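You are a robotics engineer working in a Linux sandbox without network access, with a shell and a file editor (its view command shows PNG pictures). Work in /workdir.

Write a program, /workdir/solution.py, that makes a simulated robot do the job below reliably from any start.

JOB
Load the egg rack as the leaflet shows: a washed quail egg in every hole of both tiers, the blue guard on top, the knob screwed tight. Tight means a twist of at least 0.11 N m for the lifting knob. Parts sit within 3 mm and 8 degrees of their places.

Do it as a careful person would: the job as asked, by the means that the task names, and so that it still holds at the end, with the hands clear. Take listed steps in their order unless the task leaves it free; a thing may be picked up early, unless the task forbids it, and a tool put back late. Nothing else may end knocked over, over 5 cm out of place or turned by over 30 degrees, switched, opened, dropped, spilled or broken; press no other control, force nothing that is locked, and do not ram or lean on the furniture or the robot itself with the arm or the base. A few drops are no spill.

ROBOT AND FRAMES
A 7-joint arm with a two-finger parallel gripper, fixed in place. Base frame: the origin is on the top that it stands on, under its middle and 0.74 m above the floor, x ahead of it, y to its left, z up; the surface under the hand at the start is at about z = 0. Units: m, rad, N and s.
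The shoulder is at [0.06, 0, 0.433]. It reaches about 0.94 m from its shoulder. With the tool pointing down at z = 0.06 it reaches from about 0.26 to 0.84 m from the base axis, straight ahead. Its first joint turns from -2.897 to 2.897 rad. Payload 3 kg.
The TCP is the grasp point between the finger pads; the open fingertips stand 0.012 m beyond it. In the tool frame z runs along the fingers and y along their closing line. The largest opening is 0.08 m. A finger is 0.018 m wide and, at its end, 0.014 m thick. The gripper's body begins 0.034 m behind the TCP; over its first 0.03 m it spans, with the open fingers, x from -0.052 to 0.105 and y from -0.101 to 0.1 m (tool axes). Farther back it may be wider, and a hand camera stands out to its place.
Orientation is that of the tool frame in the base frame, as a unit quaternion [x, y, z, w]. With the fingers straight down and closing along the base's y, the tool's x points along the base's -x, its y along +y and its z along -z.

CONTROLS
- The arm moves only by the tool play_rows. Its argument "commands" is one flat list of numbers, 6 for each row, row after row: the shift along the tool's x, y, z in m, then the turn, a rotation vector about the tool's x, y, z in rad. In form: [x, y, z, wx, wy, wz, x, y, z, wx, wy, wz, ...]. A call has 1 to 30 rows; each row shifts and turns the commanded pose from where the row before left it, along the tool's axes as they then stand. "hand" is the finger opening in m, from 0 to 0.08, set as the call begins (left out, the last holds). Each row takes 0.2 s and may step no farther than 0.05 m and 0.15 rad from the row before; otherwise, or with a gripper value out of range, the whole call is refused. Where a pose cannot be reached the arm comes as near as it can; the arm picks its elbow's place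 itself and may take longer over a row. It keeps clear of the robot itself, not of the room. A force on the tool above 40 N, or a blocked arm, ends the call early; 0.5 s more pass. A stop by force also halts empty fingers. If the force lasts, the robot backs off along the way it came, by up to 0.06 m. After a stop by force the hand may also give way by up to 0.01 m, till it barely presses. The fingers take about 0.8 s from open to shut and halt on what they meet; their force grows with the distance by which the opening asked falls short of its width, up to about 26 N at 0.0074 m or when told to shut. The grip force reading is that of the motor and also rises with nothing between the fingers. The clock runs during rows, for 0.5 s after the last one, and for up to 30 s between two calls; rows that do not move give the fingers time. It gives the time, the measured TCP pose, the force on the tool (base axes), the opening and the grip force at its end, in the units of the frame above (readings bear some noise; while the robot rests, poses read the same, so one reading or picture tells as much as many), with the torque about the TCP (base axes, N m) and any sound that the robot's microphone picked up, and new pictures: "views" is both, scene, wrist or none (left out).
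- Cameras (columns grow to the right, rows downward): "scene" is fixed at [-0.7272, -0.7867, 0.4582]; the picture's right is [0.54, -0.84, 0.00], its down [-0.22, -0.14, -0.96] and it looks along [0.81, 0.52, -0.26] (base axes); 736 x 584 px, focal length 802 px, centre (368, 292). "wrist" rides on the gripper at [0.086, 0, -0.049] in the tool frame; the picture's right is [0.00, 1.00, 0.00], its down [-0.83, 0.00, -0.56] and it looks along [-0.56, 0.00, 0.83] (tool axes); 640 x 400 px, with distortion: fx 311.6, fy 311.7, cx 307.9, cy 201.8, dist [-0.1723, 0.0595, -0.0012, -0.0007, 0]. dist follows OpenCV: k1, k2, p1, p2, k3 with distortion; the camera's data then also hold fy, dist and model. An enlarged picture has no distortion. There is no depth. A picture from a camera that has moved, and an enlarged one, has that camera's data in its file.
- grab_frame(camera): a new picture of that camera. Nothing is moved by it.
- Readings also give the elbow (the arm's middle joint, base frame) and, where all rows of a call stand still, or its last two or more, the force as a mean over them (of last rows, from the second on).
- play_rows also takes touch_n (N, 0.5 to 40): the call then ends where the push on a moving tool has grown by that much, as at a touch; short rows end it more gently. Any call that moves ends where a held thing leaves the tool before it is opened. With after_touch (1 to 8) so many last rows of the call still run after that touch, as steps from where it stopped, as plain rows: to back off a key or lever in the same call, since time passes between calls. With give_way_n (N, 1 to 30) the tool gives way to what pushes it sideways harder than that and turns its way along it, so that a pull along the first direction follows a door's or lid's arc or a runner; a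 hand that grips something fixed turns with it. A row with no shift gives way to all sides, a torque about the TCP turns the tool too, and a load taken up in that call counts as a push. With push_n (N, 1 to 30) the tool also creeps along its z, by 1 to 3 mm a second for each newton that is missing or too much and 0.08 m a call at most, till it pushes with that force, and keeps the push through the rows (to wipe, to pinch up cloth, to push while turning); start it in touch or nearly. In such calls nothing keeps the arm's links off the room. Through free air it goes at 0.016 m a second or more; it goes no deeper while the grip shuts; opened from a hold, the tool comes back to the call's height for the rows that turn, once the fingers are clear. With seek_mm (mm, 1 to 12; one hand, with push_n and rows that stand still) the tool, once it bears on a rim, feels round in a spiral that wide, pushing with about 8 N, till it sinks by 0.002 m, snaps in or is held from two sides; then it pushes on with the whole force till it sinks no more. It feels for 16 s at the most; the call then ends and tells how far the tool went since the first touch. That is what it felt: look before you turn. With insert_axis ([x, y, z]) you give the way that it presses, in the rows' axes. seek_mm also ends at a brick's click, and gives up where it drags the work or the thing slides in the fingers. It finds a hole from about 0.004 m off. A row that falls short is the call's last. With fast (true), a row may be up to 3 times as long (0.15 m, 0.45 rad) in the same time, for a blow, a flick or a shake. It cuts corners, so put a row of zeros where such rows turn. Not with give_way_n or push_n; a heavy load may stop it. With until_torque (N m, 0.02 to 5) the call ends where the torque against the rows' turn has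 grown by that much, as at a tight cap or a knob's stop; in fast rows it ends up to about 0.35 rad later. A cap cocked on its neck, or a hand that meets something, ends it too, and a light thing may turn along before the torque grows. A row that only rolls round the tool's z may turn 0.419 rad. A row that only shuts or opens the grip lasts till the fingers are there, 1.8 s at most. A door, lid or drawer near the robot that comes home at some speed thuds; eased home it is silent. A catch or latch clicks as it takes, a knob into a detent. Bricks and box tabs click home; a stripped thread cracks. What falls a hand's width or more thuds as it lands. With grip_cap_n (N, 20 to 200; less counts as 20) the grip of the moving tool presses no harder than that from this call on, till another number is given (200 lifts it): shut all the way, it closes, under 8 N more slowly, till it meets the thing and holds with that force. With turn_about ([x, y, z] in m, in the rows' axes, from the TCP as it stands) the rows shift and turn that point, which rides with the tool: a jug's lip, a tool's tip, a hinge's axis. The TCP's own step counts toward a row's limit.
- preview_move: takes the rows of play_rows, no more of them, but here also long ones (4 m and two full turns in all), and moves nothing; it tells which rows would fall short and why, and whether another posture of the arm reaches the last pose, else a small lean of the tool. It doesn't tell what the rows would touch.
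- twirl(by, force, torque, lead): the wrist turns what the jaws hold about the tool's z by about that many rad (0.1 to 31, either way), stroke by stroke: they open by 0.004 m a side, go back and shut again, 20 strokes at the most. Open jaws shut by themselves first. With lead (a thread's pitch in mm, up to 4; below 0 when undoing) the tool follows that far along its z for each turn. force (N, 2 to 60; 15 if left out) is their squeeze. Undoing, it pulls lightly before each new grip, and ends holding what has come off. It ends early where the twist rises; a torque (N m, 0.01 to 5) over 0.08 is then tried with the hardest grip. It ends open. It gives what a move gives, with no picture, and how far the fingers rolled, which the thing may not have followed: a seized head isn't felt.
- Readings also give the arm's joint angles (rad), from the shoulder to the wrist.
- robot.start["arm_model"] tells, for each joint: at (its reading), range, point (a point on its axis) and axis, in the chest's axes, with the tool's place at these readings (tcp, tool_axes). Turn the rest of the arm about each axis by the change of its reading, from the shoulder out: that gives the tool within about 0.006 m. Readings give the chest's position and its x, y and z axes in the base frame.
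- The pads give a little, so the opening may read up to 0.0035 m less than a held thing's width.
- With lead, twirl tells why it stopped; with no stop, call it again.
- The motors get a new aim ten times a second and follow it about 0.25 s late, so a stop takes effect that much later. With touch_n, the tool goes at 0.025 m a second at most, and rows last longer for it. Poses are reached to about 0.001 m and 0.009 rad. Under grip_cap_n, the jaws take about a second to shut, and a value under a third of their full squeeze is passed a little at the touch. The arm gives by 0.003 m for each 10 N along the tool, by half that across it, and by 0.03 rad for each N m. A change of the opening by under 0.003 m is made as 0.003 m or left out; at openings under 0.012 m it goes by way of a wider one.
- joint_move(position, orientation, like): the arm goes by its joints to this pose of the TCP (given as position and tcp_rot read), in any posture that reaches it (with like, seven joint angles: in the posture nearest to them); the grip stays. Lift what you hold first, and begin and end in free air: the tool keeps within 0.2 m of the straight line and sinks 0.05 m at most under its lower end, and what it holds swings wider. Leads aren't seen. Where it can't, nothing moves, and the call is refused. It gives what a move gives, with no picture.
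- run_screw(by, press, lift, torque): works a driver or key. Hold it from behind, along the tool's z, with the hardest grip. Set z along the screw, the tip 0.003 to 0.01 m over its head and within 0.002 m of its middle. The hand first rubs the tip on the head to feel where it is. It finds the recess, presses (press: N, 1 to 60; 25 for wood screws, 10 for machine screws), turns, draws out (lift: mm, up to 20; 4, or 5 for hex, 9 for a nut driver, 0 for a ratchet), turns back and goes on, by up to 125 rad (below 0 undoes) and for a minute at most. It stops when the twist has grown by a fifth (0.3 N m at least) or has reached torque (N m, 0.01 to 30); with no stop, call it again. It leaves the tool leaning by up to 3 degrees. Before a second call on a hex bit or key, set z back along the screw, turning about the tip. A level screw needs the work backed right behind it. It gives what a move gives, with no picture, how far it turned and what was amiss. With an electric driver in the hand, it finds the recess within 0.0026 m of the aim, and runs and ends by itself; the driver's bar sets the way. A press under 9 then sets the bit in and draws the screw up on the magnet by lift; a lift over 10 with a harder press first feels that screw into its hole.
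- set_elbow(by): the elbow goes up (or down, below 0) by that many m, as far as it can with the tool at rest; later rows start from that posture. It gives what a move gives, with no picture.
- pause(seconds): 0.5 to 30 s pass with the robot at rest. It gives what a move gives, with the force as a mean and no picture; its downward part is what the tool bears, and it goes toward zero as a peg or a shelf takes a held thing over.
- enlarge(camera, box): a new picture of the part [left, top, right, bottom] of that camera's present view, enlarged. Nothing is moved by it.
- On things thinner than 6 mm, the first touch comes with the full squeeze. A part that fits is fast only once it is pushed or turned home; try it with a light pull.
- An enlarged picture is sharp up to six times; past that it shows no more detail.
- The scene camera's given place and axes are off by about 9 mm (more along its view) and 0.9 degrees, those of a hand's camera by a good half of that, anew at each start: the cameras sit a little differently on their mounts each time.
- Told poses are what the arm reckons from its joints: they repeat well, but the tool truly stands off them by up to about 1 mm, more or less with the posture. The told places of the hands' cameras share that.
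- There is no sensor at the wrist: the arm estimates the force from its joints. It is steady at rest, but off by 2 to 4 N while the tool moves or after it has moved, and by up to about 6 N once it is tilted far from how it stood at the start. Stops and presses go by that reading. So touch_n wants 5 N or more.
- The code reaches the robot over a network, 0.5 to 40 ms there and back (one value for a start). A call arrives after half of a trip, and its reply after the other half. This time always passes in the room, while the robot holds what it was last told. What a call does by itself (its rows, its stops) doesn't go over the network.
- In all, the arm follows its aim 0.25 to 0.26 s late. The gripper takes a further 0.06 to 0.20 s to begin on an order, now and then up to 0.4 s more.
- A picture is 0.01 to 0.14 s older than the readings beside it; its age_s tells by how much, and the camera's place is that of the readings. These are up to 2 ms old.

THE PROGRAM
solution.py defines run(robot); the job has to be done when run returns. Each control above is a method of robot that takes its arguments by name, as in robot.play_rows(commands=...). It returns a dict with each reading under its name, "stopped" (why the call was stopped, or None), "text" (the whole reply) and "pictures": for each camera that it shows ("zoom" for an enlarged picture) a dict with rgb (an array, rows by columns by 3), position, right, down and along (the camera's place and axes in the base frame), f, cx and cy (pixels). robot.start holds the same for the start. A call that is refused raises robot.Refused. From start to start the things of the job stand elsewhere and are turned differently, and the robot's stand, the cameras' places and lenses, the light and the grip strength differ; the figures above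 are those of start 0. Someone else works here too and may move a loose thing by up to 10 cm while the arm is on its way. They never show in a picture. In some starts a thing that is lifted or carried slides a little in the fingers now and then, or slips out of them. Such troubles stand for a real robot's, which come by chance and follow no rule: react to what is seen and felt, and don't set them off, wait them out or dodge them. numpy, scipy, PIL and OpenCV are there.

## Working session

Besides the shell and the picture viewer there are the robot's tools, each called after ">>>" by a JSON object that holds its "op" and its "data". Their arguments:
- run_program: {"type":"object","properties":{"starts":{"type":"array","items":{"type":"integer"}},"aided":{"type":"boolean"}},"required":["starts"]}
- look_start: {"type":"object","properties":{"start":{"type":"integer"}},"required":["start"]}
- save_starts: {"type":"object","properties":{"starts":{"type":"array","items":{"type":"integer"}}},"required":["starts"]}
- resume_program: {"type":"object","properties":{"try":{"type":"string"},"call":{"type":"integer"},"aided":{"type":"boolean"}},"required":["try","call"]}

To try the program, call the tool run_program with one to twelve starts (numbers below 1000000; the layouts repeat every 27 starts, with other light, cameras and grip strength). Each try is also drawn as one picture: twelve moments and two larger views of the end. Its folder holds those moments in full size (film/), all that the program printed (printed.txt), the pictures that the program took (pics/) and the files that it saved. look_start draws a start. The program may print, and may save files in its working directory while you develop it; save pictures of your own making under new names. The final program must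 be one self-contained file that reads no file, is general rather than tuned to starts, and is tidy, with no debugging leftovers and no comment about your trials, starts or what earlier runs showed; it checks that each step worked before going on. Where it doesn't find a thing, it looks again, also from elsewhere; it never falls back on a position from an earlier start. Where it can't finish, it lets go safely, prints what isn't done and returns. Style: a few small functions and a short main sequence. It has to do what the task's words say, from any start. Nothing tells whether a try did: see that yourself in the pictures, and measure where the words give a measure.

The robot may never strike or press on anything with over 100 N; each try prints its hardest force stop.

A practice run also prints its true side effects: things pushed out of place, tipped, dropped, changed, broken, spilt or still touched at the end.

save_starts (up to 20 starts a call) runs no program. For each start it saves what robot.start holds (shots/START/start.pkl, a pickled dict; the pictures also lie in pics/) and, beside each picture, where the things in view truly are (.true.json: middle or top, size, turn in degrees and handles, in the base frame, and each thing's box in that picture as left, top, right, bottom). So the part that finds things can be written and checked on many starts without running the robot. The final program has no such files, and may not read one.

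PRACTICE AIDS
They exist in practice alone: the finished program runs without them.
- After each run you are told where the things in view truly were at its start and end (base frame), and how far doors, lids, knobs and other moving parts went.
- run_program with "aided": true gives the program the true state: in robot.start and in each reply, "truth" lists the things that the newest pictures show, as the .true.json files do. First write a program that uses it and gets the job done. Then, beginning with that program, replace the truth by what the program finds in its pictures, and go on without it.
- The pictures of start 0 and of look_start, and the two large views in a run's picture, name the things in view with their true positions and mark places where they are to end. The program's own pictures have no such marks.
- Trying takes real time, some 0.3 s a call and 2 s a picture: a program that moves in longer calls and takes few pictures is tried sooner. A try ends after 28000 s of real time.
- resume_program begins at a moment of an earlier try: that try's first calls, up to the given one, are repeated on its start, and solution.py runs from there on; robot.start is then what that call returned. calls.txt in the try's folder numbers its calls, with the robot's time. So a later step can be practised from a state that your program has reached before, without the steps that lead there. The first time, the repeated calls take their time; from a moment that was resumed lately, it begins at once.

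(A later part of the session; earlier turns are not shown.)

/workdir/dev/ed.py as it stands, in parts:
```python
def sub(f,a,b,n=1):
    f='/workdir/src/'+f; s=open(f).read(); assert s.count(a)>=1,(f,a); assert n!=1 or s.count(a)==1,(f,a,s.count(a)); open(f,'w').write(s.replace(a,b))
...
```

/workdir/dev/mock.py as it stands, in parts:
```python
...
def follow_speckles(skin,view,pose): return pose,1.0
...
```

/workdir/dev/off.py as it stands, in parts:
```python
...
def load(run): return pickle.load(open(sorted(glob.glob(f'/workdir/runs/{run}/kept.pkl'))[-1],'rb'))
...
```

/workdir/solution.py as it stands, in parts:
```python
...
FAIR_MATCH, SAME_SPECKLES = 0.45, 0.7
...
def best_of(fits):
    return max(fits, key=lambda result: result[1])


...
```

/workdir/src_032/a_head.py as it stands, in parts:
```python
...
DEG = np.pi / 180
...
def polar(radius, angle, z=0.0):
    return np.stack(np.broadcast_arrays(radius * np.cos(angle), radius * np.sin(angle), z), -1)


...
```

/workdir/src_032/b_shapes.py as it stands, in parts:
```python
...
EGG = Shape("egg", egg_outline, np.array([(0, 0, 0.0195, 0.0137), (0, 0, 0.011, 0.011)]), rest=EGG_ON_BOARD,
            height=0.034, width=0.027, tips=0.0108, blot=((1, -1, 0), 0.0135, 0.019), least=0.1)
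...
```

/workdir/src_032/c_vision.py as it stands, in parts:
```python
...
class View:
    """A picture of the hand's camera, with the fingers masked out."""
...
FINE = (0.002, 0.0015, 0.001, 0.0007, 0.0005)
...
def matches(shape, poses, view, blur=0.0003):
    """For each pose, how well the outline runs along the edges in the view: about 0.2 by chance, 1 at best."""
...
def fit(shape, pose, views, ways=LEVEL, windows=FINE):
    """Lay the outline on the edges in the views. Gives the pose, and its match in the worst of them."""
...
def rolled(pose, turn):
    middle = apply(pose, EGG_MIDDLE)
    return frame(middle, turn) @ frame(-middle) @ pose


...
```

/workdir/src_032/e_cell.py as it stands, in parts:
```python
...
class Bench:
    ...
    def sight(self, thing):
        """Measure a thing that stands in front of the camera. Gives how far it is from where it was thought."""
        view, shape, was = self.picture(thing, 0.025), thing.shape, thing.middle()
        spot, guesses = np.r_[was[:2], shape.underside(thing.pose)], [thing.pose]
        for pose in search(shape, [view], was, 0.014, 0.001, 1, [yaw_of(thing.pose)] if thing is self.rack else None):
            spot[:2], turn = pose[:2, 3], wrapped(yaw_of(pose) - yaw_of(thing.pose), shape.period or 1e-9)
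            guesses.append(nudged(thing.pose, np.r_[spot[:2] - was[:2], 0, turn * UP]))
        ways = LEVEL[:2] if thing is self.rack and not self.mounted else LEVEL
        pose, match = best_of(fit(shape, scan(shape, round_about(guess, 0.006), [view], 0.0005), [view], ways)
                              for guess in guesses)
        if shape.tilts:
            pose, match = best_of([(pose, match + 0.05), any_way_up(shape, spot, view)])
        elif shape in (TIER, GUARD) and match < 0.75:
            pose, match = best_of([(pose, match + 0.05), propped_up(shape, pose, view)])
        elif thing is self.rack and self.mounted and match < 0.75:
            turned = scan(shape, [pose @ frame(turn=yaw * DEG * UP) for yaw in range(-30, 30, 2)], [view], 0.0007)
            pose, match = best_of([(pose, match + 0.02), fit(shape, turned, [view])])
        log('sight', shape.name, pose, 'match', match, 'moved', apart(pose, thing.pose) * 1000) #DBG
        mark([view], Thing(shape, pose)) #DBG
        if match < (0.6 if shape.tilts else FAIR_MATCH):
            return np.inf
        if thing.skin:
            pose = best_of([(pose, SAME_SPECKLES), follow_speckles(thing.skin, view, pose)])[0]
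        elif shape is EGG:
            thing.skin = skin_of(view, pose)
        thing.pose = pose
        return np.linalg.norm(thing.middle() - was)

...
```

View /workdir/v/a.png

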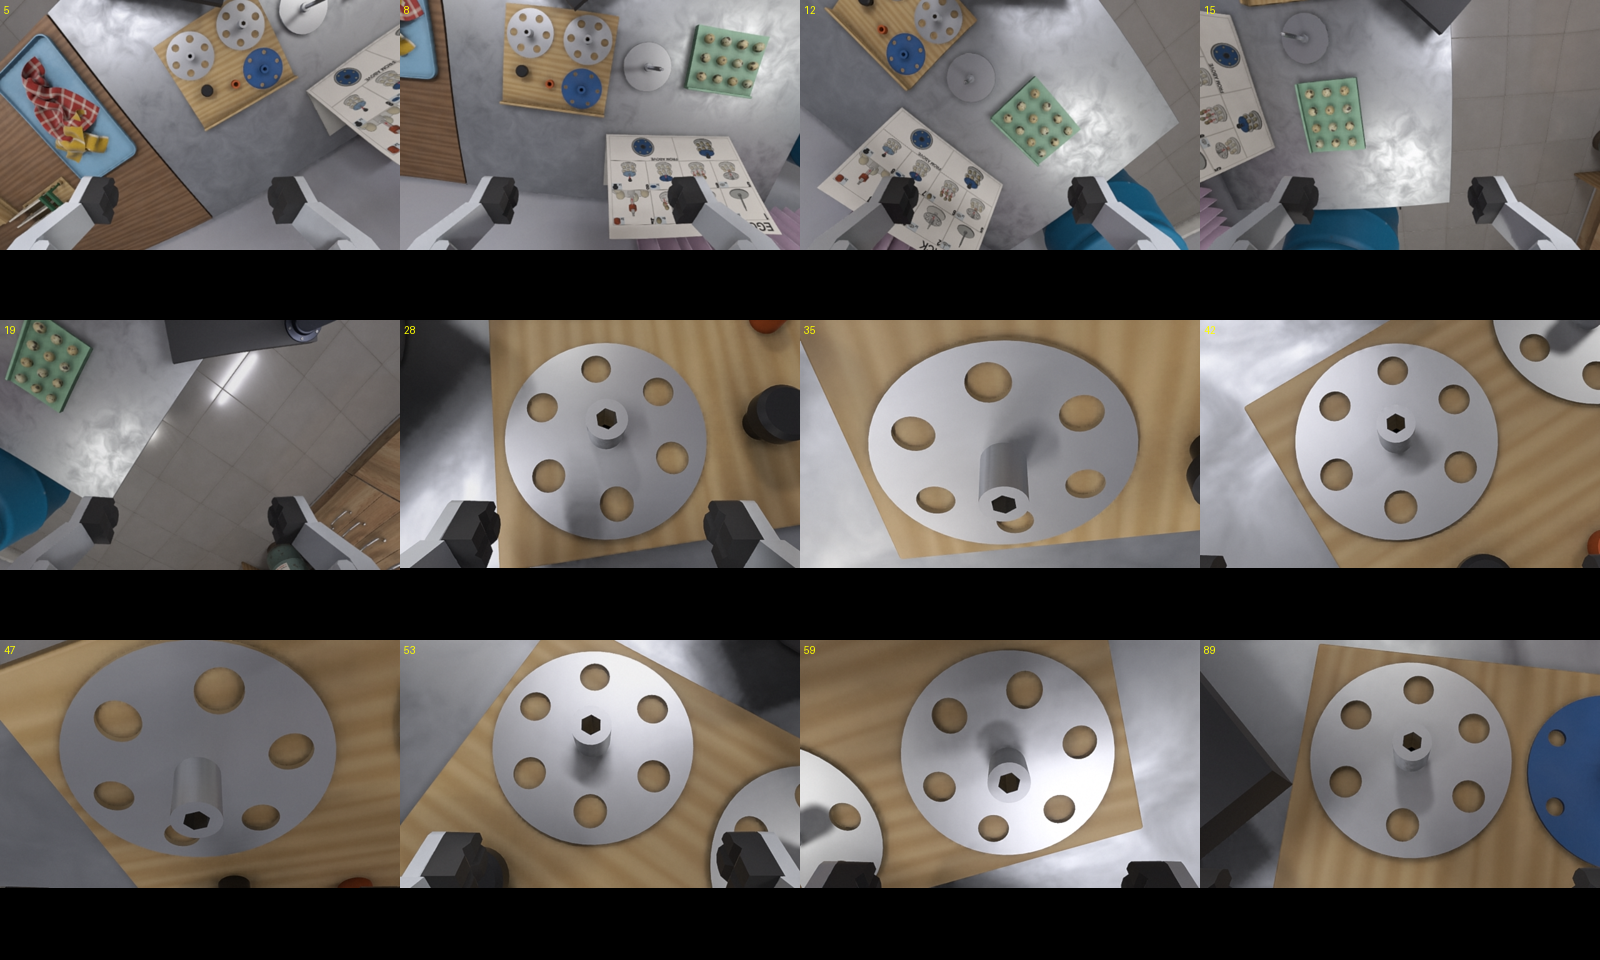

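```bash
cd /workdir && ls runs/067_start308/pics | wc -l; cat > dev/false_speck.py <<'E'
import pickle,sys,re,types,numpy as np,cv2
src=''.join(open('/workdir/src/'+f).read() for f in ('a_head.py','b_shapes.py','c_vision.py'))
def log(*a): pass
exec(src)
K=pickle.load(open('/workdir/runs/067_start308/kept.pkl','rb'))['kept']
def view_of(k):
    p=dict(k['picture']); p['rgb']=cv2.imdecode(p['rgb'],1)
    return View(p,types.SimpleNamespace(joints=k['joints'],pose=k['tool'],opening=k['opening']),k['mount'])
ims=[]
for i in (89,90,93,96):
    v=view_of(K[i]); pose=K[i]['marks'][0][1]
    ims.append(cv2.resize(v.rgb[...,::-1].astype(np.uint8),(350,350)))
    print(i,matches(EGG,[pose],v), [ (t['centre'],t['tilt']) for t in K[i]['truth'] if 'quail' in t['name'] and abs(t['centre'][0]-0.301)<0.01 and t['centre'][2]>0.06][:1])
    for yaw in range(0,360,60):
        print('   ',yaw,round(fit(EGG,rolled(pose,polar(45*DEG,yaw*DEG)),[v],windows=FINE[1:])[1],2),end='')
    print()
cv2.imwrite('/workdir/v/b.png',np.hstack(ims))
E
python3 dev/false_speck.py
```

```text
366
89 [0.77463964] [([0.301, -0.116, 0.085], 3)]
    0 0.4    60 0.59    120 0.76    180 0.5    240 0.51    300 0.44
90 [0.66274619] [([0.301, -0.116, 0.085], 3)]
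    0 0.36    60 0.5    120 0.59    180 0.36    240 0.41    300 0.54
93 [0.66309491] [([0.301, -0.116, 0.085], 3)]
    0 0.38    60 0.49    120 0.58    180 0.33    240 0.43    300 0.56
96 [0.66287824] [([0.301, -0.116, 0.085], 3)]
    0 0.36    60 0.52    120 0.58    180 0.42    240 0.43    300 0.54
```

View /workdir/v/b.png

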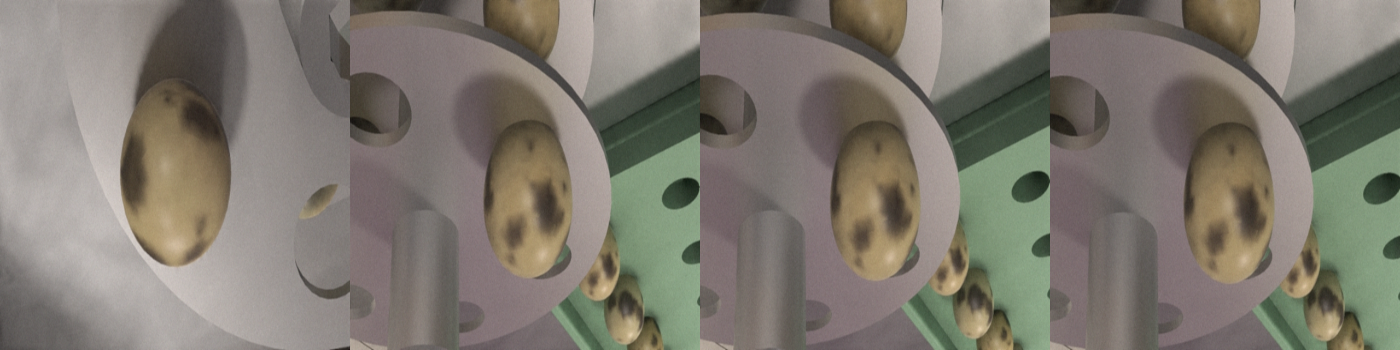

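```bash
cd /workdir && python3 - <<'E'
exec(open('/workdir/dev/ed.py').read())
sub('e_cell.py','''            pose = best_of([(pose, SAME_SPECKLES), follow_speckles(thing.skin, view, pose)])[0]
''','''            followed, score = follow_speckles(thing.skin, view, pose)
            if score > SAME_SPECKLES and matches(EGG, [followed], view)[0] > match - 0.04:
                pose = followed
''')
E
./build.sh && python3 dev/mock.py 021_start29 | tail -2; ./build.sh final; python3 dev/lint.py; cp -r src src_033; cp solution.py dev/final_c.py; grep -n "log(\|DBG\|pickle\|open(" solution.py
```

```text
1771 solution.py
The rack is loaded and its knob is tight.
021_start29 calls 685 34s t0.8/45 e1.4/10 e1.4/20 e1.0/10 e0.9/10 e0.9/10 e1.5/10 s2.1/15 t0.5/45 e1.9/10 e1.9/20 e1.5/20 e1.5/10 e1.3/10 e2.4/20 g1.1/0 k0.8/0
1682 solution.py
unused local pads_outline eye 246
unused local outline_scores score 560
472:    return (np.clip(view.sample(np.log(fine / coarse), pixels), -0.4, 0.1),
569:    tint = (np.log(image + 12) @ weights).astype(np.float32)
```

>>> {"op": "run_program", "data": {"starts": [232,233,234,235,236,237,238,239,240,241,242,243]}}

```text
start 232: the program ran to its end; ended at 1091 s after 774 calls; force stops 0; side effects: none; picture: runs/068_start232/film.png
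truly, at the start (base frame, m): egg rack foot middle [0.299, -0.135, 0.067], turned -64.0 degrees; egg tier middle [0.11, -0.22, 0.027], turned -130.0 degrees; washed quail egg middle [0.466, 0.162, 0.03], turned -136.0 degrees; washed quail egg middle [0.429, 0.126, 0.03], turned -46.0 degrees; washed quail egg middle [0.392, 0.089, 0.03], turned 44.0 degrees; washed quail egg middle [0.354, 0.053, 0.03], turned 134.0 degrees; washed quail egg middle [0.502, 0.125, 0.03], turned -136.0 degrees; washed quail egg middle [0.465, 0.088, 0.03], turned -46.0 degrees; egg tier middle [0.006, -0.342, 0.027], turned -130.0 degrees; washed quail egg middle [0.428, 0.052, 0.03], turned 44.0 degrees; washed quail egg middle [0.391, 0.016, 0.03], turned 134.0 degrees; washed quail egg middle [0.539, 0.087, 0.03], turned -136.0 degrees; washed quail egg middle [0.501, 0.051, 0.03], turned -46.0 degrees; washed quail egg middle [0.464, 0.015, 0.03], turned 44.0 degrees; washed quail egg middle [0.427, -0.021, 0.03], turned 134.0 degrees; orange spacer middle [0.099, -0.398, 0.018], turned -3.0 degrees
truly, at the end (base frame, m): egg rack foot middle [0.33, -0.153, 0.067], turned -62.0 degrees; egg tier middle [0.33, -0.153, 0.089], turned -122.0 degrees; washed quail egg middle [0.306, -0.192, 0.084], turned 57.0 degrees; washed quail egg middle [0.308, -0.113, 0.036], turned -45.0 degrees; egg tier middle [0.33, -0.153, 0.041], turned -62.0 degrees; washed quail egg middle [0.354, -0.114, 0.036], turned 56.0 degrees; washed quail egg middle [0.284, -0.151, 0.084], turned 4.0 degrees; washed quail egg middle [0.352, -0.193, 0.085], turned -75.0 degrees; washed quail egg middle [0.354, -0.113, 0.085], turned -19.0 degrees; washed quail egg middle [0.376, -0.154, 0.085], turned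 85.0 degrees; washed quail egg middle [0.308, -0.112, 0.084], turned -44.0 degrees; blue egg guard middle [0.33, -0.153, 0.114], turned -63.0 degrees; lifting knob middle [0.33, -0.153, 0.137], turned 8.0 degrees; egg rack leaflet middle [0.572, -0.297, 0.133], turned -129.0 degrees
The rack is loaded and its knob is tight.

start 233: the program ran to its end; ended at 997 s after 719 calls; force stops 0; side effects: none; picture: runs/068_start233/film.png
truly, at the start (base frame, m): egg rack foot middle [0.372, 0.075, 0.067], turned -72.0 degrees; egg tier middle [0.244, -0.126, 0.027], turned -92.0 degrees; washed quail egg middle [0.214, 0.378, 0.03], turned -90.0 degrees; washed quail egg middle [0.214, 0.326, 0.03], turned 0.0 degrees; washed quail egg middle [0.214, 0.274, 0.03], turned 90.0 degrees; washed quail egg middle [0.214, 0.222, 0.03], turned 180.0 degrees; washed quail egg middle [0.266, 0.378, 0.03], turned -90.0 degrees; washed quail egg middle [0.266, 0.326, 0.03], turned 0.0 degrees; egg tier middle [0.238, -0.285, 0.027], turned -92.0 degrees; washed quail egg middle [0.266, 0.274, 0.03], turned 90.0 degrees; washed quail egg middle [0.266, 0.222, 0.03], turned 180.0 degrees; washed quail egg middle [0.318, 0.378, 0.03], turned -90.0 degrees; washed quail egg middle [0.318, 0.326, 0.03], turned 0.0 degrees; washed quail egg middle [0.318, 0.274, 0.03], turned 90.0 degrees; washed quail egg middle [0.318, 0.222, 0.03], turned 180.0 degrees; orange spacer middle [0.38, -0.251, 0.018], turned -92.0 degrees
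truly, at the end (base frame, m): egg rack foot middle [0.371, 0.075, 0.067], turned -70.0 degrees; egg tier middle [0.37, 0.075, 0.089], turned -12.0 degrees; washed quail egg middle [0.356, 0.119, 0.084], turned 69.0 degrees; washed quail egg middle [0.415, 0.066, 0.084], turned -155.0 degrees; washed quail egg middle [0.326, 0.084, 0.035], turned -6.0 degrees; washed quail egg middle [0.356, 0.119, 0.036], turned 23.0 degrees; egg tier middle [0.371, 0.075, 0.041], turned -131.0 degrees; washed quail egg middle [0.325, 0.085, 0.084], turned 163.0 degrees; washed quail egg middle [0.34, 0.041, 0.084], turned 65.0 degrees; washed quail egg middle [0.401, 0.11, 0.035], turned -135.0 degrees; washed quail egg middle [0.385, 0.032, 0.084], turned 26.0 degrees; washed quail egg middle [0.401, 0.109, 0.084], turned -159.0 degrees; blue egg guard middle [0.37, 0.075, 0.114], turned -69.0 degrees; lifting knob middle [0.371, 0.075, 0.137], turned -72.0 degrees; egg rack leaflet middle [0.618, 0.116, 0.133], turned -98.0 degrees
The rack is loaded and its knob is tight.

start 234: the program ran to its end; ended at 1112 s after 833 calls; force stops 0; side effects: none; picture: runs/068_start234/film.png
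truly, at the start (base frame, m): egg rack foot middle [0.391, 0.221, 0.067], turned -108.0 degrees; egg tier middle [0.255, 0.033, 0.027], turned -94.0 degrees; washed quail egg middle [0.212, 0.534, 0.03], turned -90.0 degrees; washed quail egg middle [0.213, 0.482, 0.03], turned 0.0 degrees; washed quail egg middle [0.213, 0.43, 0.03], turned 90.0 degrees; washed quail egg middle [0.214, 0.378, 0.03], turned -180.0 degrees; washed quail egg middle [0.264, 0.535, 0.03], turned -90.0 degrees; washed quail egg middle [0.265, 0.483, 0.03], turned 0.0 degrees; egg tier middle [0.243, -0.126, 0.027], turned -94.0 degrees; washed quail egg middle [0.265, 0.431, 0.03], turned 90.0 degrees; washed quail egg middle [0.266, 0.379, 0.03], turned -180.0 degrees; washed quail egg middle [0.316, 0.535, 0.03], turned -90.0 degrees; washed quail egg middle [0.317, 0.483, 0.03], turned 0.0 degrees; washed quail egg middle [0.317, 0.431, 0.03], turned 90.0 degrees; washed quail egg middle [0.318, 0.379, 0.03], turned -180.0 degrees; orange spacer middle [0.342, -0.104, 0.018], turned -87.0 degrees
truly, at the end (base frame, m): egg rack foot middle [0.391, 0.221, 0.067], turned -108.0 degrees; egg tier middle [0.391, 0.221, 0.089], turned -48.0 degrees; washed quail egg middle [0.404, 0.266, 0.035], turned 7.0 degrees; washed quail egg middle [0.346, 0.211, 0.035], turned -172.0 degrees; washed quail egg middle [0.346, 0.212, 0.085], turned 22.0 degrees; washed quail egg middle [0.376, 0.178, 0.084], turned -145.0 degrees; egg tier middle [0.391, 0.222, 0.041], turned 13.0 degrees; washed quail egg middle [0.359, 0.255, 0.035], turned -132.0 degrees; washed quail egg middle [0.405, 0.265, 0.085], turned -111.0 degrees; washed quail egg middle [0.436, 0.231, 0.085], turned 10.0 degrees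; washed quail egg middle [0.36, 0.256, 0.084], turned 169.0 degrees; washed quail egg middle [0.421, 0.187, 0.084], turned -149.0 degrees; blue egg guard middle [0.391, 0.221, 0.114], turned -49.0 degrees; lifting knob middle [0.391, 0.221, 0.137], turned -104.0 degrees; egg rack leaflet middle [0.614, 0.148, 0.133], turned -94.0 degrees
The rack is loaded and its knob is tight.

start 235: the program ran to its end; ended at 1100 s after 832 calls; force stops 0; side effects: none; picture: runs/068_start235/film.png
truly, at the start (base frame, m): egg rack foot middle [0.332, 0.316, 0.067], turned -79.0 degrees; egg tier middle [0.254, 0.141, 0.027], turned -91.0 degrees; washed quail egg middle [0.214, 0.628, 0.03], turned -90.0 degrees; washed quail egg middle [0.214, 0.576, 0.03], turned 0.0 degrees; washed quail egg middle [0.214, 0.524, 0.03], turned 90.0 degrees; washed quail egg middle [0.214, 0.472, 0.03], turned 180.0 degrees; washed quail egg middle [0.266, 0.628, 0.03], turned -90.0 degrees; washed quail egg middle [0.266, 0.576, 0.03], turned 0.0 degrees; egg tier middle [0.251, -0.019, 0.027], turned -91.0 degrees; washed quail egg middle [0.266, 0.524, 0.03], turned 90.0 degrees; washed quail egg middle [0.266, 0.472, 0.03], turned 180.0 degrees; washed quail egg middle [0.318, 0.628, 0.03], turned -90.0 degrees; washed quail egg middle [0.318, 0.576, 0.03], turned 0.0 degrees; washed quail egg middle [0.318, 0.524, 0.03], turned 90.0 degrees; washed quail egg middle [0.318, 0.472, 0.03], turned 180.0 degrees; orange spacer middle [0.354, -0.002, 0.018], turned 103.0 degrees
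truly, at the end (base frame, m): egg rack foot middle [0.332, 0.316, 0.067], turned -79.0 degrees; egg tier middle [0.332, 0.316, 0.089], turned -21.0 degrees; washed quail egg middle [0.366, 0.347, 0.036], turned -98.0 degrees; washed quail egg middle [0.322, 0.361, 0.035], turned 9.0 degrees; washed quail egg middle [0.298, 0.285, 0.036], turned -45.0 degrees; washed quail egg middle [0.339, 0.27, 0.085], turned 38.0 degrees; washed quail egg middle [0.296, 0.287, 0.084], turned -170.0 degrees; egg tier middle [0.332, 0.316, 0.041], turned -78.0 degrees; washed quail egg middle [0.288, 0.33, 0.036], turned -96.0 degrees; washed quail egg middle [0.375, 0.299, 0.084], turned 112.0 degrees; washed quail egg middle [0.325, 0.361, 0.085], turned 129.0 degrees; washed quail egg middle [0.289, 0.332, 0.084], turned -163.0 degrees; washed quail egg middle [0.368, 0.345, 0.084], turned 57.0 degrees; blue egg guard middle [0.332, 0.316, 0.114], turned -81.0 degrees; lifting knob middle [0.332, 0.316, 0.137], turned -54.0 degrees; tier board middle [0.318, 0.06, 0.016], turned -91.0 degrees
The rack is loaded and its knob is tight.

start 236: the program ran to its end; ended at 1192 s after 883 calls; force stops 0; side effects: none; picture: runs/068_start236/film.png
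truly, at the start (base frame, m): egg rack foot middle [0.312, 0.129, 0.067], turned -99.0 degrees; egg tier middle [0.227, -0.08, 0.027], turned -85.0 degrees; washed quail egg middle [0.214, 0.428, 0.03], turned -90.0 degrees; washed quail egg middle [0.214, 0.376, 0.03], turned 0.0 degrees; washed quail egg middle [0.214, 0.324, 0.03], turned 90.0 degrees; washed quail egg middle [0.214, 0.272, 0.03], turned 180.0 degrees; washed quail egg middle [0.266, 0.428, 0.03], turned -90.0 degrees; washed quail egg middle [0.266, 0.376, 0.03], turned 0.0 degrees; egg tier middle [0.241, -0.239, 0.027], turned -85.0 degrees; washed quail egg middle [0.266, 0.324, 0.03], turned 90.0 degrees; washed quail egg middle [0.266, 0.272, 0.03], turned 180.0 degrees; washed quail egg middle [0.318, 0.428, 0.03], turned -90.0 degrees; washed quail egg middle [0.318, 0.376, 0.03], turned 0.0 degrees; washed quail egg middle [0.318, 0.324, 0.03], turned 90.0 degrees; washed quail egg middle [0.318, 0.272, 0.03], turned 180.0 degrees; orange spacer middle [0.393, -0.169, 0.018], turned -86.0 degrees
truly, at the end (base frame, m): egg rack foot middle [0.343, 0.147, 0.067], turned -99.0 degrees; egg tier middle [0.342, 0.147, 0.089], turned -42.0 degrees; washed quail egg middle [0.307, 0.176, 0.035], turned 56.0 degrees; washed quail egg middle [0.299, 0.133, 0.085], turned 70.0 degrees; washed quail egg middle [0.3, 0.131, 0.036], turned 115.0 degrees; egg tier middle [0.343, 0.147, 0.041], turned 20.0 degrees; washed quail egg middle [0.35, 0.192, 0.036], turned 78.0 degrees; washed quail egg middle [0.376, 0.116, 0.085], turned -149.0 degrees; washed quail egg middle [0.333, 0.102, 0.084], turned -140.0 degrees; washed quail egg middle [0.308, 0.178, 0.084], turned 88.0 degrees; washed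 quail egg middle [0.352, 0.192, 0.085], turned 121.0 degrees; washed quail egg middle [0.386, 0.161, 0.084], turned 176.0 degrees; blue egg guard middle [0.342, 0.147, 0.114], turned -41.0 degrees; lifting knob middle [0.343, 0.147, 0.137], turned -148.0 degrees; egg rack leaflet middle [0.62, 0.121, 0.133], turned -85.0 degrees; green egg board middle [0.27, 0.351, 0.016], turned -90.0 degrees
The rack is loaded and its knob is tight.

start 237: the program ran to its end; ended at 1120 s after 829 calls; force stops 0; side effects: none; picture: runs/068_start237/film.png
truly, at the start (base frame, m): egg rack foot middle [0.327, 0.331, 0.067], turned 162.0 degrees; egg tier middle [0.256, 0.127, 0.027], turned -90.0 degrees; washed quail egg middle [0.214, 0.642, 0.03], turned -91.0 degrees; washed quail egg middle [0.213, 0.59, 0.03], turned -1.0 degrees; washed quail egg middle [0.212, 0.538, 0.03], turned 89.0 degrees; washed quail egg middle [0.211, 0.486, 0.03], turned 179.0 degrees; washed quail egg middle [0.266, 0.641, 0.03], turned -91.0 degrees; washed quail egg middle [0.265, 0.589, 0.03], turned -1.0 degrees; egg tier middle [0.256, -0.033, 0.027], turned -90.0 degrees; washed quail egg middle [0.264, 0.537, 0.03], turned 89.0 degrees; washed quail egg middle [0.263, 0.485, 0.03], turned 179.0 degrees; washed quail egg middle [0.318, 0.64, 0.03], turned -91.0 degrees; washed quail egg middle [0.317, 0.588, 0.03], turned -1.0 degrees; washed quail egg middle [0.316, 0.536, 0.03], turned 89.0 degrees; washed quail egg middle [0.315, 0.484, 0.03], turned 179.0 degrees; orange spacer middle [0.413, -0.012, 0.018], turned 109.0 degrees
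truly, at the end (base frame, m): egg rack foot middle [0.327, 0.332, 0.067], turned 162.0 degrees; egg tier middle [0.327, 0.331, 0.041], turned -80.0 degrees; washed quail egg middle [0.362, 0.361, 0.036], turned -100.0 degrees; washed quail egg middle [0.319, 0.377, 0.036], turned 9.0 degrees; washed quail egg middle [0.284, 0.347, 0.036], turned 160.0 degrees; washed quail egg middle [0.334, 0.287, 0.085], turned 76.0 degrees; washed quail egg middle [0.291, 0.302, 0.084], turned -73.0 degrees; egg tier middle [0.327, 0.331, 0.089], turned -21.0 degrees; washed quail egg middle [0.292, 0.302, 0.036], turned -49.0 degrees; washed quail egg middle [0.37, 0.315, 0.084], turned 112.0 degrees; washed quail egg middle [0.319, 0.377, 0.085], turned 114.0 degrees; washed quail egg middle [0.284, 0.348, 0.084], turned -163.0 degrees; washed quail egg middle [0.363, 0.361, 0.085], turned 70.0 degrees; blue egg guard middle [0.327, 0.332, 0.114], turned -79.0 degrees; lifting knob middle [0.327, 0.332, 0.137], turned 72.0 degrees; egg rack leaflet middle [0.596, 0.277, 0.133], turned -87.0 degrees
The rack is loaded and its knob is tight.

start 238: the program ran to its end; ended at 1163 s after 877 calls; force stops 0; side effects: none; picture: runs/068_start238/film.png
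truly, at the start (base frame, m): egg rack foot middle [0.351, 0.077, 0.067], turned -65.0 degrees; egg tier middle [0.256, -0.115, 0.027], turned -90.0 degrees; washed quail egg middle [0.214, 0.378, 0.03], turned -90.0 degrees; washed quail egg middle [0.214, 0.326, 0.03], turned 0.0 degrees; washed quail egg middle [0.214, 0.274, 0.03], turned 90.0 degrees; washed quail egg middle [0.214, 0.222, 0.03], turned 180.0 degrees; washed quail egg middle [0.266, 0.378, 0.03], turned -90.0 degrees; washed quail egg middle [0.266, 0.326, 0.03], turned 0.0 degrees; egg tier middle [0.256, -0.275, 0.027], turned -90.0 degrees; washed quail egg middle [0.266, 0.274, 0.03], turned 90.0 degrees; washed quail egg middle [0.266, 0.222, 0.03], turned 180.0 degrees; washed quail egg middle [0.318, 0.378, 0.03], turned -90.0 degrees; washed quail egg middle [0.318, 0.326, 0.03], turned 0.0 degrees; washed quail egg middle [0.318, 0.274, 0.03], turned 90.0 degrees; washed quail egg middle [0.318, 0.222, 0.03], turned 180.0 degrees; orange spacer middle [0.357, -0.339, 0.018], turned -9.0 degrees
truly, at the end (base frame, m): egg rack foot middle [0.361, 0.096, 0.067], turned -62.0 degrees; egg tier middle [0.361, 0.096, 0.041], turned 60.0 degrees; washed quail egg middle [0.338, 0.056, 0.036], turned 129.0 degrees; washed quail egg middle [0.384, 0.056, 0.036], turned -76.0 degrees; washed quail egg middle [0.337, 0.056, 0.085], turned -70.0 degrees; washed quail egg middle [0.407, 0.094, 0.084], turned -176.0 degrees; washed quail egg middle [0.315, 0.096, 0.035], turned 6.0 degrees; egg tier middle [0.361, 0.096, 0.089], turned -121.0 degrees; washed quail egg middle [0.315, 0.097, 0.085], turned 176.0 degrees; washed quail egg middle [0.383, 0.055, 0.084], turned -179.0 degrees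; washed quail egg middle [0.339, 0.136, 0.085], turned 113.0 degrees; washed quail egg middle [0.385, 0.135, 0.085], turned -95.0 degrees; blue egg guard middle [0.361, 0.096, 0.114], turned -2.0 degrees; lifting knob middle [0.361, 0.096, 0.137], turned -177.0 degrees; egg rack leaflet middle [0.592, -0.026, 0.133], turned -88.0 degrees; green egg board middle [0.269, 0.302, 0.016], turned -90.0 degrees
The rack is loaded and its knob is tight.

start 239: the program ran to its end; ended at 1087 s after 812 calls; force stops 0; side effects: none; picture: runs/068_start239/film.png
truly, at the start (base frame, m): egg rack foot middle [0.457, -0.075, 0.067], turned 24.0 degrees; egg tier middle [0.568, -0.251, 0.027], turned -47.0 degrees; washed quail egg middle [0.202, 0.1, 0.03], turned -45.0 degrees; washed quail egg middle [0.239, 0.064, 0.03], turned 45.0 degrees; washed quail egg middle [0.276, 0.027, 0.03], turned 135.0 degrees; washed quail egg middle [0.312, -0.01, 0.03], turned -135.0 degrees; washed quail egg middle [0.239, 0.137, 0.03], turned -45.0 degrees; washed quail egg middle [0.276, 0.101, 0.03], turned 45.0 degrees; egg tier middle [0.677, -0.369, 0.027], turned -47.0 degrees; washed quail egg middle [0.312, 0.064, 0.03], turned 135.0 degrees; washed quail egg middle [0.349, 0.027, 0.03], turned -135.0 degrees; washed quail egg middle [0.276, 0.174, 0.03], turned -45.0 degrees; washed quail egg middle [0.313, 0.137, 0.03], turned 45.0 degrees; washed quail egg middle [0.349, 0.1, 0.03], turned 135.0 degrees; washed quail egg middle [0.386, 0.064, 0.03], turned -135.0 degrees; orange spacer middle [0.764, -0.22, 0.018], turned 69.0 degrees
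truly, at the end (base frame, m): egg rack foot middle [0.457, -0.075, 0.067], turned 24.0 degrees; egg tier middle [0.457, -0.075, 0.041], turned 26.0 degrees; washed quail egg middle [0.495, -0.101, 0.085], turned -4.0 degrees; washed quail egg middle [0.499, -0.056, 0.085], turned -114.0 degrees; washed quail egg middle [0.461, -0.029, 0.084], turned 165.0 degrees; washed quail egg middle [0.453, -0.121, 0.084], turned -105.0 degrees; washed quail egg middle [0.416, -0.094, 0.084], turned -58.0 degrees; egg tier middle [0.457, -0.075, 0.089], turned -95.0 degrees; washed quail egg middle [0.416, -0.095, 0.036], turned 84.0 degrees; washed quail egg middle [0.42, -0.049, 0.085], turned 5.0 degrees; washed quail egg middle [0.495, -0.101, 0.036], turned 27.0 degrees; washed quail egg middle [0.454, -0.121, 0.036], turned 147.0 degrees; blue egg guard middle [0.457, -0.075, 0.114], turned -36.0 degrees; lifting knob middle [0.457, -0.075, 0.137], turned 4.0 degrees; green egg board middle [0.296, 0.086, 0.016], turned -45.0 degrees
The rack is loaded and its knob is tight.

start 240: the program ran to its end; ended at 1070 s after 785 calls; force stops 0; side effects: none; picture: runs/068_start240/film.png
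truly, at the start (base frame, m): egg rack foot middle [0.302, 0.219, 0.067], turned 96.0 degrees; egg tier middle [0.246, 0.03, 0.027], turned -87.0 degrees; washed quail egg middle [0.214, 0.528, 0.03], turned -90.0 degrees; washed quail egg middle [0.214, 0.476, 0.03], turned 0.0 degrees; washed quail egg middle [0.214, 0.424, 0.03], turned 90.0 degrees; washed quail egg middle [0.214, 0.372, 0.03], turned 180.0 degrees; washed quail egg middle [0.266, 0.528, 0.03], turned -90.0 degrees; washed quail egg middle [0.266, 0.476, 0.03], turned 0.0 degrees; egg tier middle [0.255, -0.13, 0.027], turned -87.0 degrees; washed quail egg middle [0.266, 0.424, 0.03], turned 90.0 degrees; washed quail egg middle [0.266, 0.372, 0.03], turned 180.0 degrees; washed quail egg middle [0.318, 0.528, 0.03], turned -90.0 degrees; washed quail egg middle [0.318, 0.476, 0.03], turned 0.0 degrees; washed quail egg middle [0.318, 0.424, 0.03], turned 90.0 degrees; washed quail egg middle [0.318, 0.372, 0.03], turned 180.0 degrees; orange spacer middle [0.371, -0.148, 0.018], turned 180.0 degrees
truly, at the end (base frame, m): egg rack foot middle [0.301, 0.217, 0.067], turned 96.0 degrees; egg tier middle [0.301, 0.217, 0.089], turned -84.0 degrees; washed quail egg middle [0.263, 0.191, 0.084], turned 133.0 degrees; washed quail egg middle [0.296, 0.263, 0.035], turned -32.0 degrees; washed quail egg middle [0.258, 0.236, 0.035], turned 148.0 degrees; washed quail egg middle [0.305, 0.172, 0.084], turned 83.0 degrees; egg tier middle [0.3, 0.217, 0.041], turned -24.0 degrees; washed quail egg middle [0.338, 0.244, 0.035], turned 58.0 degrees; washed quail egg middle [0.263, 0.19, 0.036], turned -65.0 degrees; washed quail egg middle [0.296, 0.263, 0.084], turned -45.0 degrees; washed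 quail egg middle [0.343, 0.198, 0.085], turned 32.0 degrees; washed quail egg middle [0.259, 0.236, 0.084], turned -179.0 degrees; washed quail egg middle [0.338, 0.244, 0.084], turned -135.0 degrees; blue egg guard middle [0.301, 0.217, 0.114], turned -85.0 degrees; lifting knob middle [0.301, 0.217, 0.137], turned -106.0 degrees; egg rack leaflet middle [0.603, 0.197, 0.133], turned -85.0 degrees
The rack is loaded and its knob is tight.

start 241: the program ran to its end; ended at 1007 s after 722 calls; force stops 0; side effects: none; picture: runs/068_start241/film.png
truly, at the start (base frame, m): egg rack foot middle [0.36, 0.132, 0.067], turned 104.0 degrees; egg tier middle [0.231, -0.066, 0.027], turned -90.0 degrees; washed quail egg middle [0.218, 0.428, 0.03], turned -92.0 degrees; washed quail egg middle [0.216, 0.377, 0.03], turned -2.0 degrees; washed quail egg middle [0.215, 0.325, 0.03], turned 88.0 degrees; washed quail egg middle [0.214, 0.273, 0.03], turned 178.0 degrees; washed quail egg middle [0.27, 0.427, 0.03], turned -92.0 degrees; washed quail egg middle [0.268, 0.375, 0.03], turned -2.0 degrees; egg tier middle [0.231, -0.226, 0.027], turned -90.0 degrees; washed quail egg middle [0.267, 0.323, 0.03], turned 88.0 degrees; washed quail egg middle [0.266, 0.271, 0.03], turned 178.0 degrees; washed quail egg middle [0.322, 0.426, 0.03], turned -92.0 degrees; washed quail egg middle [0.32, 0.374, 0.03], turned -2.0 degrees; washed quail egg middle [0.319, 0.322, 0.03], turned 88.0 degrees; washed quail egg middle [0.318, 0.27, 0.03], turned 178.0 degrees; orange spacer middle [0.351, -0.289, 0.018], turned 140.0 degrees
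truly, at the end (base frame, m): egg rack foot middle [0.348, 0.154, 0.067], turned 107.0 degrees; egg tier middle [0.348, 0.153, 0.089], turned 47.0 degrees; washed quail egg middle [0.303, 0.163, 0.036], turned 75.0 degrees; washed quail egg middle [0.379, 0.188, 0.036], turned 2.0 degrees; washed quail egg middle [0.317, 0.12, 0.084], turned 86.0 degrees; washed quail egg middle [0.318, 0.12, 0.035], turned 135.0 degrees; egg tier middle [0.348, 0.154, 0.041], turned 48.0 degrees; washed quail egg middle [0.334, 0.198, 0.036], turned 111.0 degrees; washed quail egg middle [0.393, 0.143, 0.084], turned -136.0 degrees; washed quail egg middle [0.362, 0.109, 0.085], turned -107.0 degrees; washed quail egg middle [0.304, 0.164, 0.085], turned 112.0 degrees; washed quail egg middle [0.335, 0.197, 0.085], turned -18.0 degrees; washed quail egg middle [0.38, 0.187, 0.084], turned 134.0 degrees; blue egg guard middle [0.348, 0.153, 0.114], turned -13.0 degrees; lifting knob middle [0.348, 0.154, 0.137], turned 37.0 degrees; egg rack leaflet middle [0.575, 0.167, 0.133], turned -90.0 degrees
The rack is loaded and its knob is tight.

start 242: the program ran to its end; ended at 1184 s after 893 calls; force stops 0; side effects: none; picture: runs/068_start242/film.png
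truly, at the start (base frame, m): egg rack foot middle [0.389, 0.128, 0.067], turned -77.0 degrees; egg tier middle [0.253, -0.057, 0.027], turned -88.0 degrees; washed quail egg middle [0.215, 0.429, 0.03], turned -92.0 degrees; washed quail egg middle [0.214, 0.377, 0.03], turned -2.0 degrees; washed quail egg middle [0.213, 0.325, 0.03], turned 89.0 degrees; washed quail egg middle [0.212, 0.273, 0.03], turned 178.0 degrees; washed quail egg middle [0.267, 0.428, 0.03], turned -92.0 degrees; washed quail egg middle [0.266, 0.376, 0.03], turned -2.0 degrees; egg tier middle [0.257, -0.217, 0.027], turned -88.0 degrees; washed quail egg middle [0.265, 0.324, 0.03], turned 88.0 degrees; washed quail egg middle [0.264, 0.272, 0.03], turned 179.0 degrees; washed quail egg middle [0.319, 0.427, 0.03], turned -92.0 degrees; washed quail egg middle [0.318, 0.375, 0.03], turned -2.0 degrees; washed quail egg middle [0.317, 0.323, 0.03], turned 88.0 degrees; washed quail egg middle [0.316, 0.271, 0.03], turned 179.0 degrees; orange spacer middle [0.378, -0.162, 0.018], turned 1.0 degrees
truly, at the end (base frame, m): egg rack foot middle [0.388, 0.128, 0.067], turned -75.0 degrees; egg tier middle [0.389, 0.128, 0.089], turned 44.0 degrees; washed quail egg middle [0.422, 0.16, 0.085], turned 19.0 degrees; washed quail egg middle [0.403, 0.084, 0.036], turned 67.0 degrees; washed quail egg middle [0.358, 0.093, 0.035], turned -136.0 degrees; egg tier middle [0.388, 0.127, 0.041], turned 48.0 degrees; washed quail egg middle [0.356, 0.096, 0.085], turned 61.0 degrees; washed quail egg middle [0.4, 0.083, 0.085], turned -87.0 degrees; washed quail egg middle [0.345, 0.141, 0.085], turned 111.0 degrees; washed quail egg middle [0.433, 0.115, 0.084], turned 78.0 degrees; washed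 quail egg middle [0.378, 0.172, 0.084], turned -100.0 degrees; blue egg guard middle [0.388, 0.128, 0.114], turned -16.0 degrees; lifting knob middle [0.388, 0.128, 0.137], turned -178.0 degrees; egg rack leaflet middle [0.613, 0.202, 0.133], turned -84.0 degrees
The rack is loaded and its knob is tight.

start 243: the program ran to its end; ended at 1397 s after 1073 calls; force stops 0; side effects: none; picture: runs/068_start243/film.png
truly, at the start (base frame, m): egg rack foot middle [0.339, -0.101, 0.067], turned -126.0 degrees; egg tier middle [0.151, -0.176, 0.027], turned -137.0 degrees; washed quail egg middle [0.489, 0.186, 0.03], turned -135.0 degrees; washed quail egg middle [0.453, 0.15, 0.03], turned -45.0 degrees; washed quail egg middle [0.416, 0.113, 0.03], turned 45.0 degrees; washed quail egg middle [0.379, 0.076, 0.03], turned 135.0 degrees; washed quail egg middle [0.526, 0.15, 0.03], turned -135.0 degrees; washed quail egg middle [0.489, 0.113, 0.03], turned -45.0 degrees; egg tier middle [0.034, -0.286, 0.027], turned -137.0 degrees; washed quail egg middle [0.453, 0.076, 0.03], turned 45.0 degrees; washed quail egg middle [0.416, 0.04, 0.03], turned 135.0 degrees; washed quail egg middle [0.563, 0.113, 0.03], turned -135.0 degrees; washed quail egg middle [0.526, 0.076, 0.03], turned -45.0 degrees; washed quail egg middle [0.489, 0.04, 0.03], turned 45.0 degrees; washed quail egg middle [0.452, 0.003, 0.03], turned 135.0 degrees; orange spacer middle [0.188, -0.359, 0.018], turned 49.0 degrees
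truly, at the end (base frame, m): egg rack foot middle [0.374, -0.101, 0.067], turned -128.0 degrees; egg tier middle [0.374, -0.101, 0.089], turned -8.0 degrees; washed quail egg middle [0.357, -0.059, 0.035], turned -103.0 degrees; washed quail egg middle [0.403, -0.065, 0.035], turned -59.0 degrees; washed quail egg middle [0.328, -0.095, 0.084], turned -66.0 degrees; egg tier middle [0.374, -0.101, 0.041], turned -8.0 degrees; washed quail egg middle [0.345, -0.137, 0.085], turned 129.0 degrees; washed quail egg middle [0.356, -0.059, 0.085], turned -72.0 degrees; washed quail egg middle [0.391, -0.144, 0.085], turned -53.0 degrees; washed quail egg middle [0.402, -0.065, 0.084], turned 120.0 degrees; washed quail egg middle [0.419, -0.108, 0.084], turned 26.0 degrees; blue egg guard middle [0.374, -0.101, 0.114], turned -68.0 degrees; lifting knob middle [0.374, -0.101, 0.137], turned -88.0 degrees; egg rack leaflet middle [0.471, -0.403, 0.133], turned -122.0 degrees; green egg board middle [0.474, 0.09, 0.016], turned -135.0 degrees
The rack is loaded and its knob is tight.
```

```bash
cd /workdir && ls runs/068_start243 runs/068_start243/film; tail -12 runs/068_start243/calls.txt | cut -c1-220; for d in runs/068_*; do echo $d $(grep -ci "thud\|crack\|left the\|slid" $d/calls.txt) $(grep -c until_torque $d/calls.txt); done; cmp solution.py dev/final_c.py && echo same
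```

```text
runs/068_start243:
calls.txt
film
film.png
pics
printed.txt
solution.py

runs/068_start243/film:
00_0s.png
01_62s.png
02_102s.png
03_161s.png
04_224s.png
05_349s.png
06_478s.png
07_689s.png
08_807s.png
09_993s.png
10_1177s.png
11_1397s.png
1062 1383.5 s enlarge
1063 1386.1 s joint_move
1064 1388.8 s joint_move
1065 1390.0 s joint_move
1066 1391.0 s pause
1067 1391.0 s enlarge
1068 1392.9 s joint_move
1069 1393.9 s pause
1070 1393.9 s enlarge
1071 1395.6 s joint_move
1072 1396.6 s pause
1073 1396.6 s grab_frame
runs/068_start232 0 0
runs/068_start233 0 0
runs/068_start234 0 0
runs/068_start235 0 0
runs/068_start236 0 0
runs/068_start237 0 0
runs/068_start238 0 0
runs/068_start239 0 0
runs/068_start240 0 0
runs/068_start241 0 0
runs/068_start242 0 0
runs/068_start243 0 0
same
```

View /workdir/runs/068_start243/film.png

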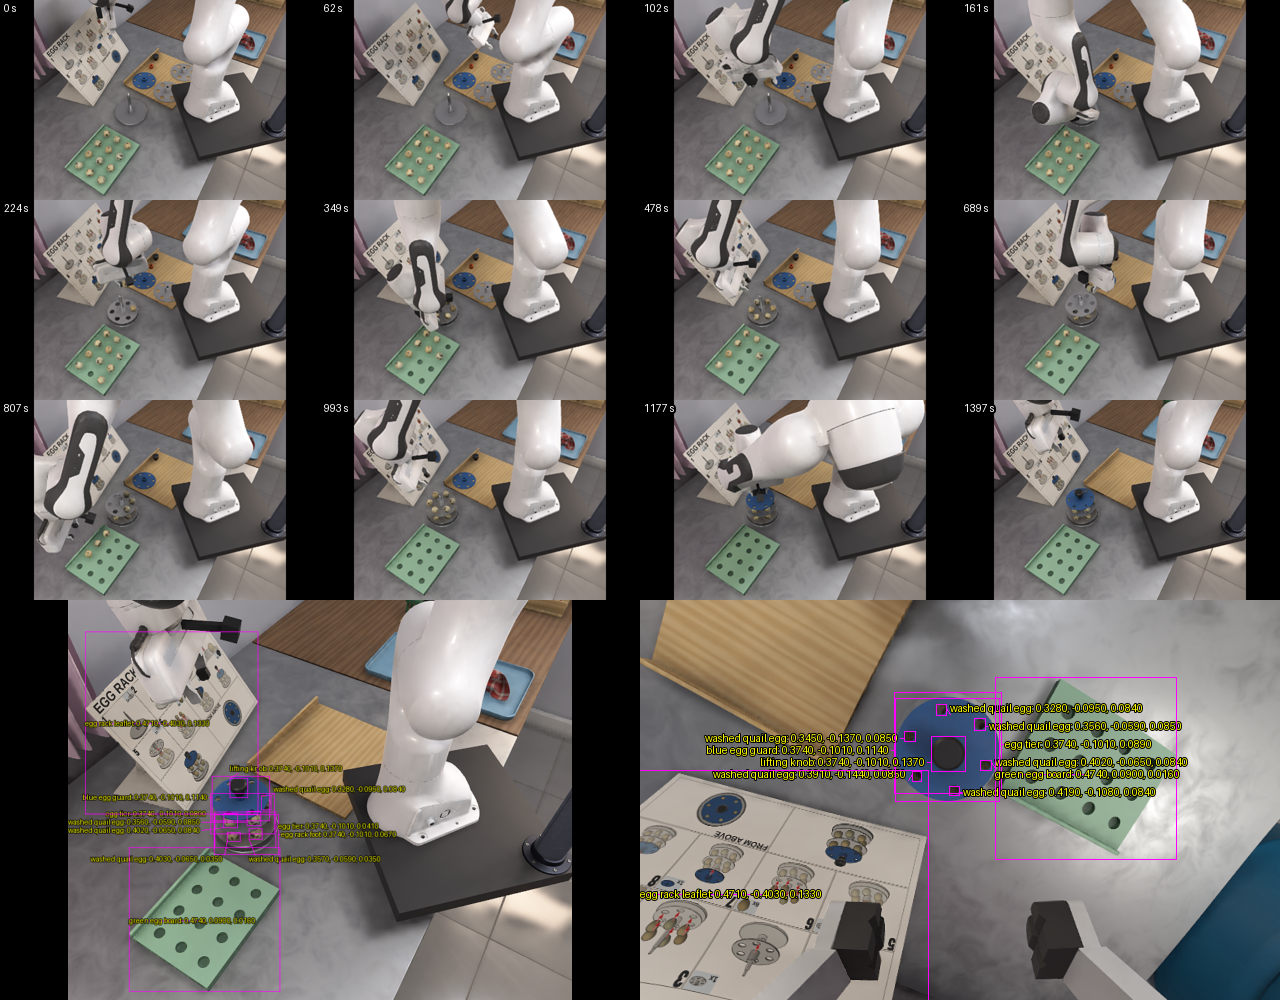

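```bash
cd /workdir && cat > dev/ends.py <<'E'
import sys,glob
from PIL import Image, ImageDraw
ds=sorted(glob.glob('/workdir/runs/%s_*'%sys.argv[1])); W,H=440,350
im=Image.new('RGB',(4*W,((len(ds)+3)//4)*H))
for k,d in enumerate(ds):
    p=Image.open(sorted(glob.glob(d+'/film/11_*'))[0]).convert('RGB'); p.thumbnail((W,H))
    ImageDraw.Draw(p).text((4,4),d.split('_')[-1],fill=(255,255,0)); im.paste(p,(k%4*W,k//4*H))
im.save('/workdir/v/a.png')
E
python3 dev/ends.py 068
```

```text
(no output)
```

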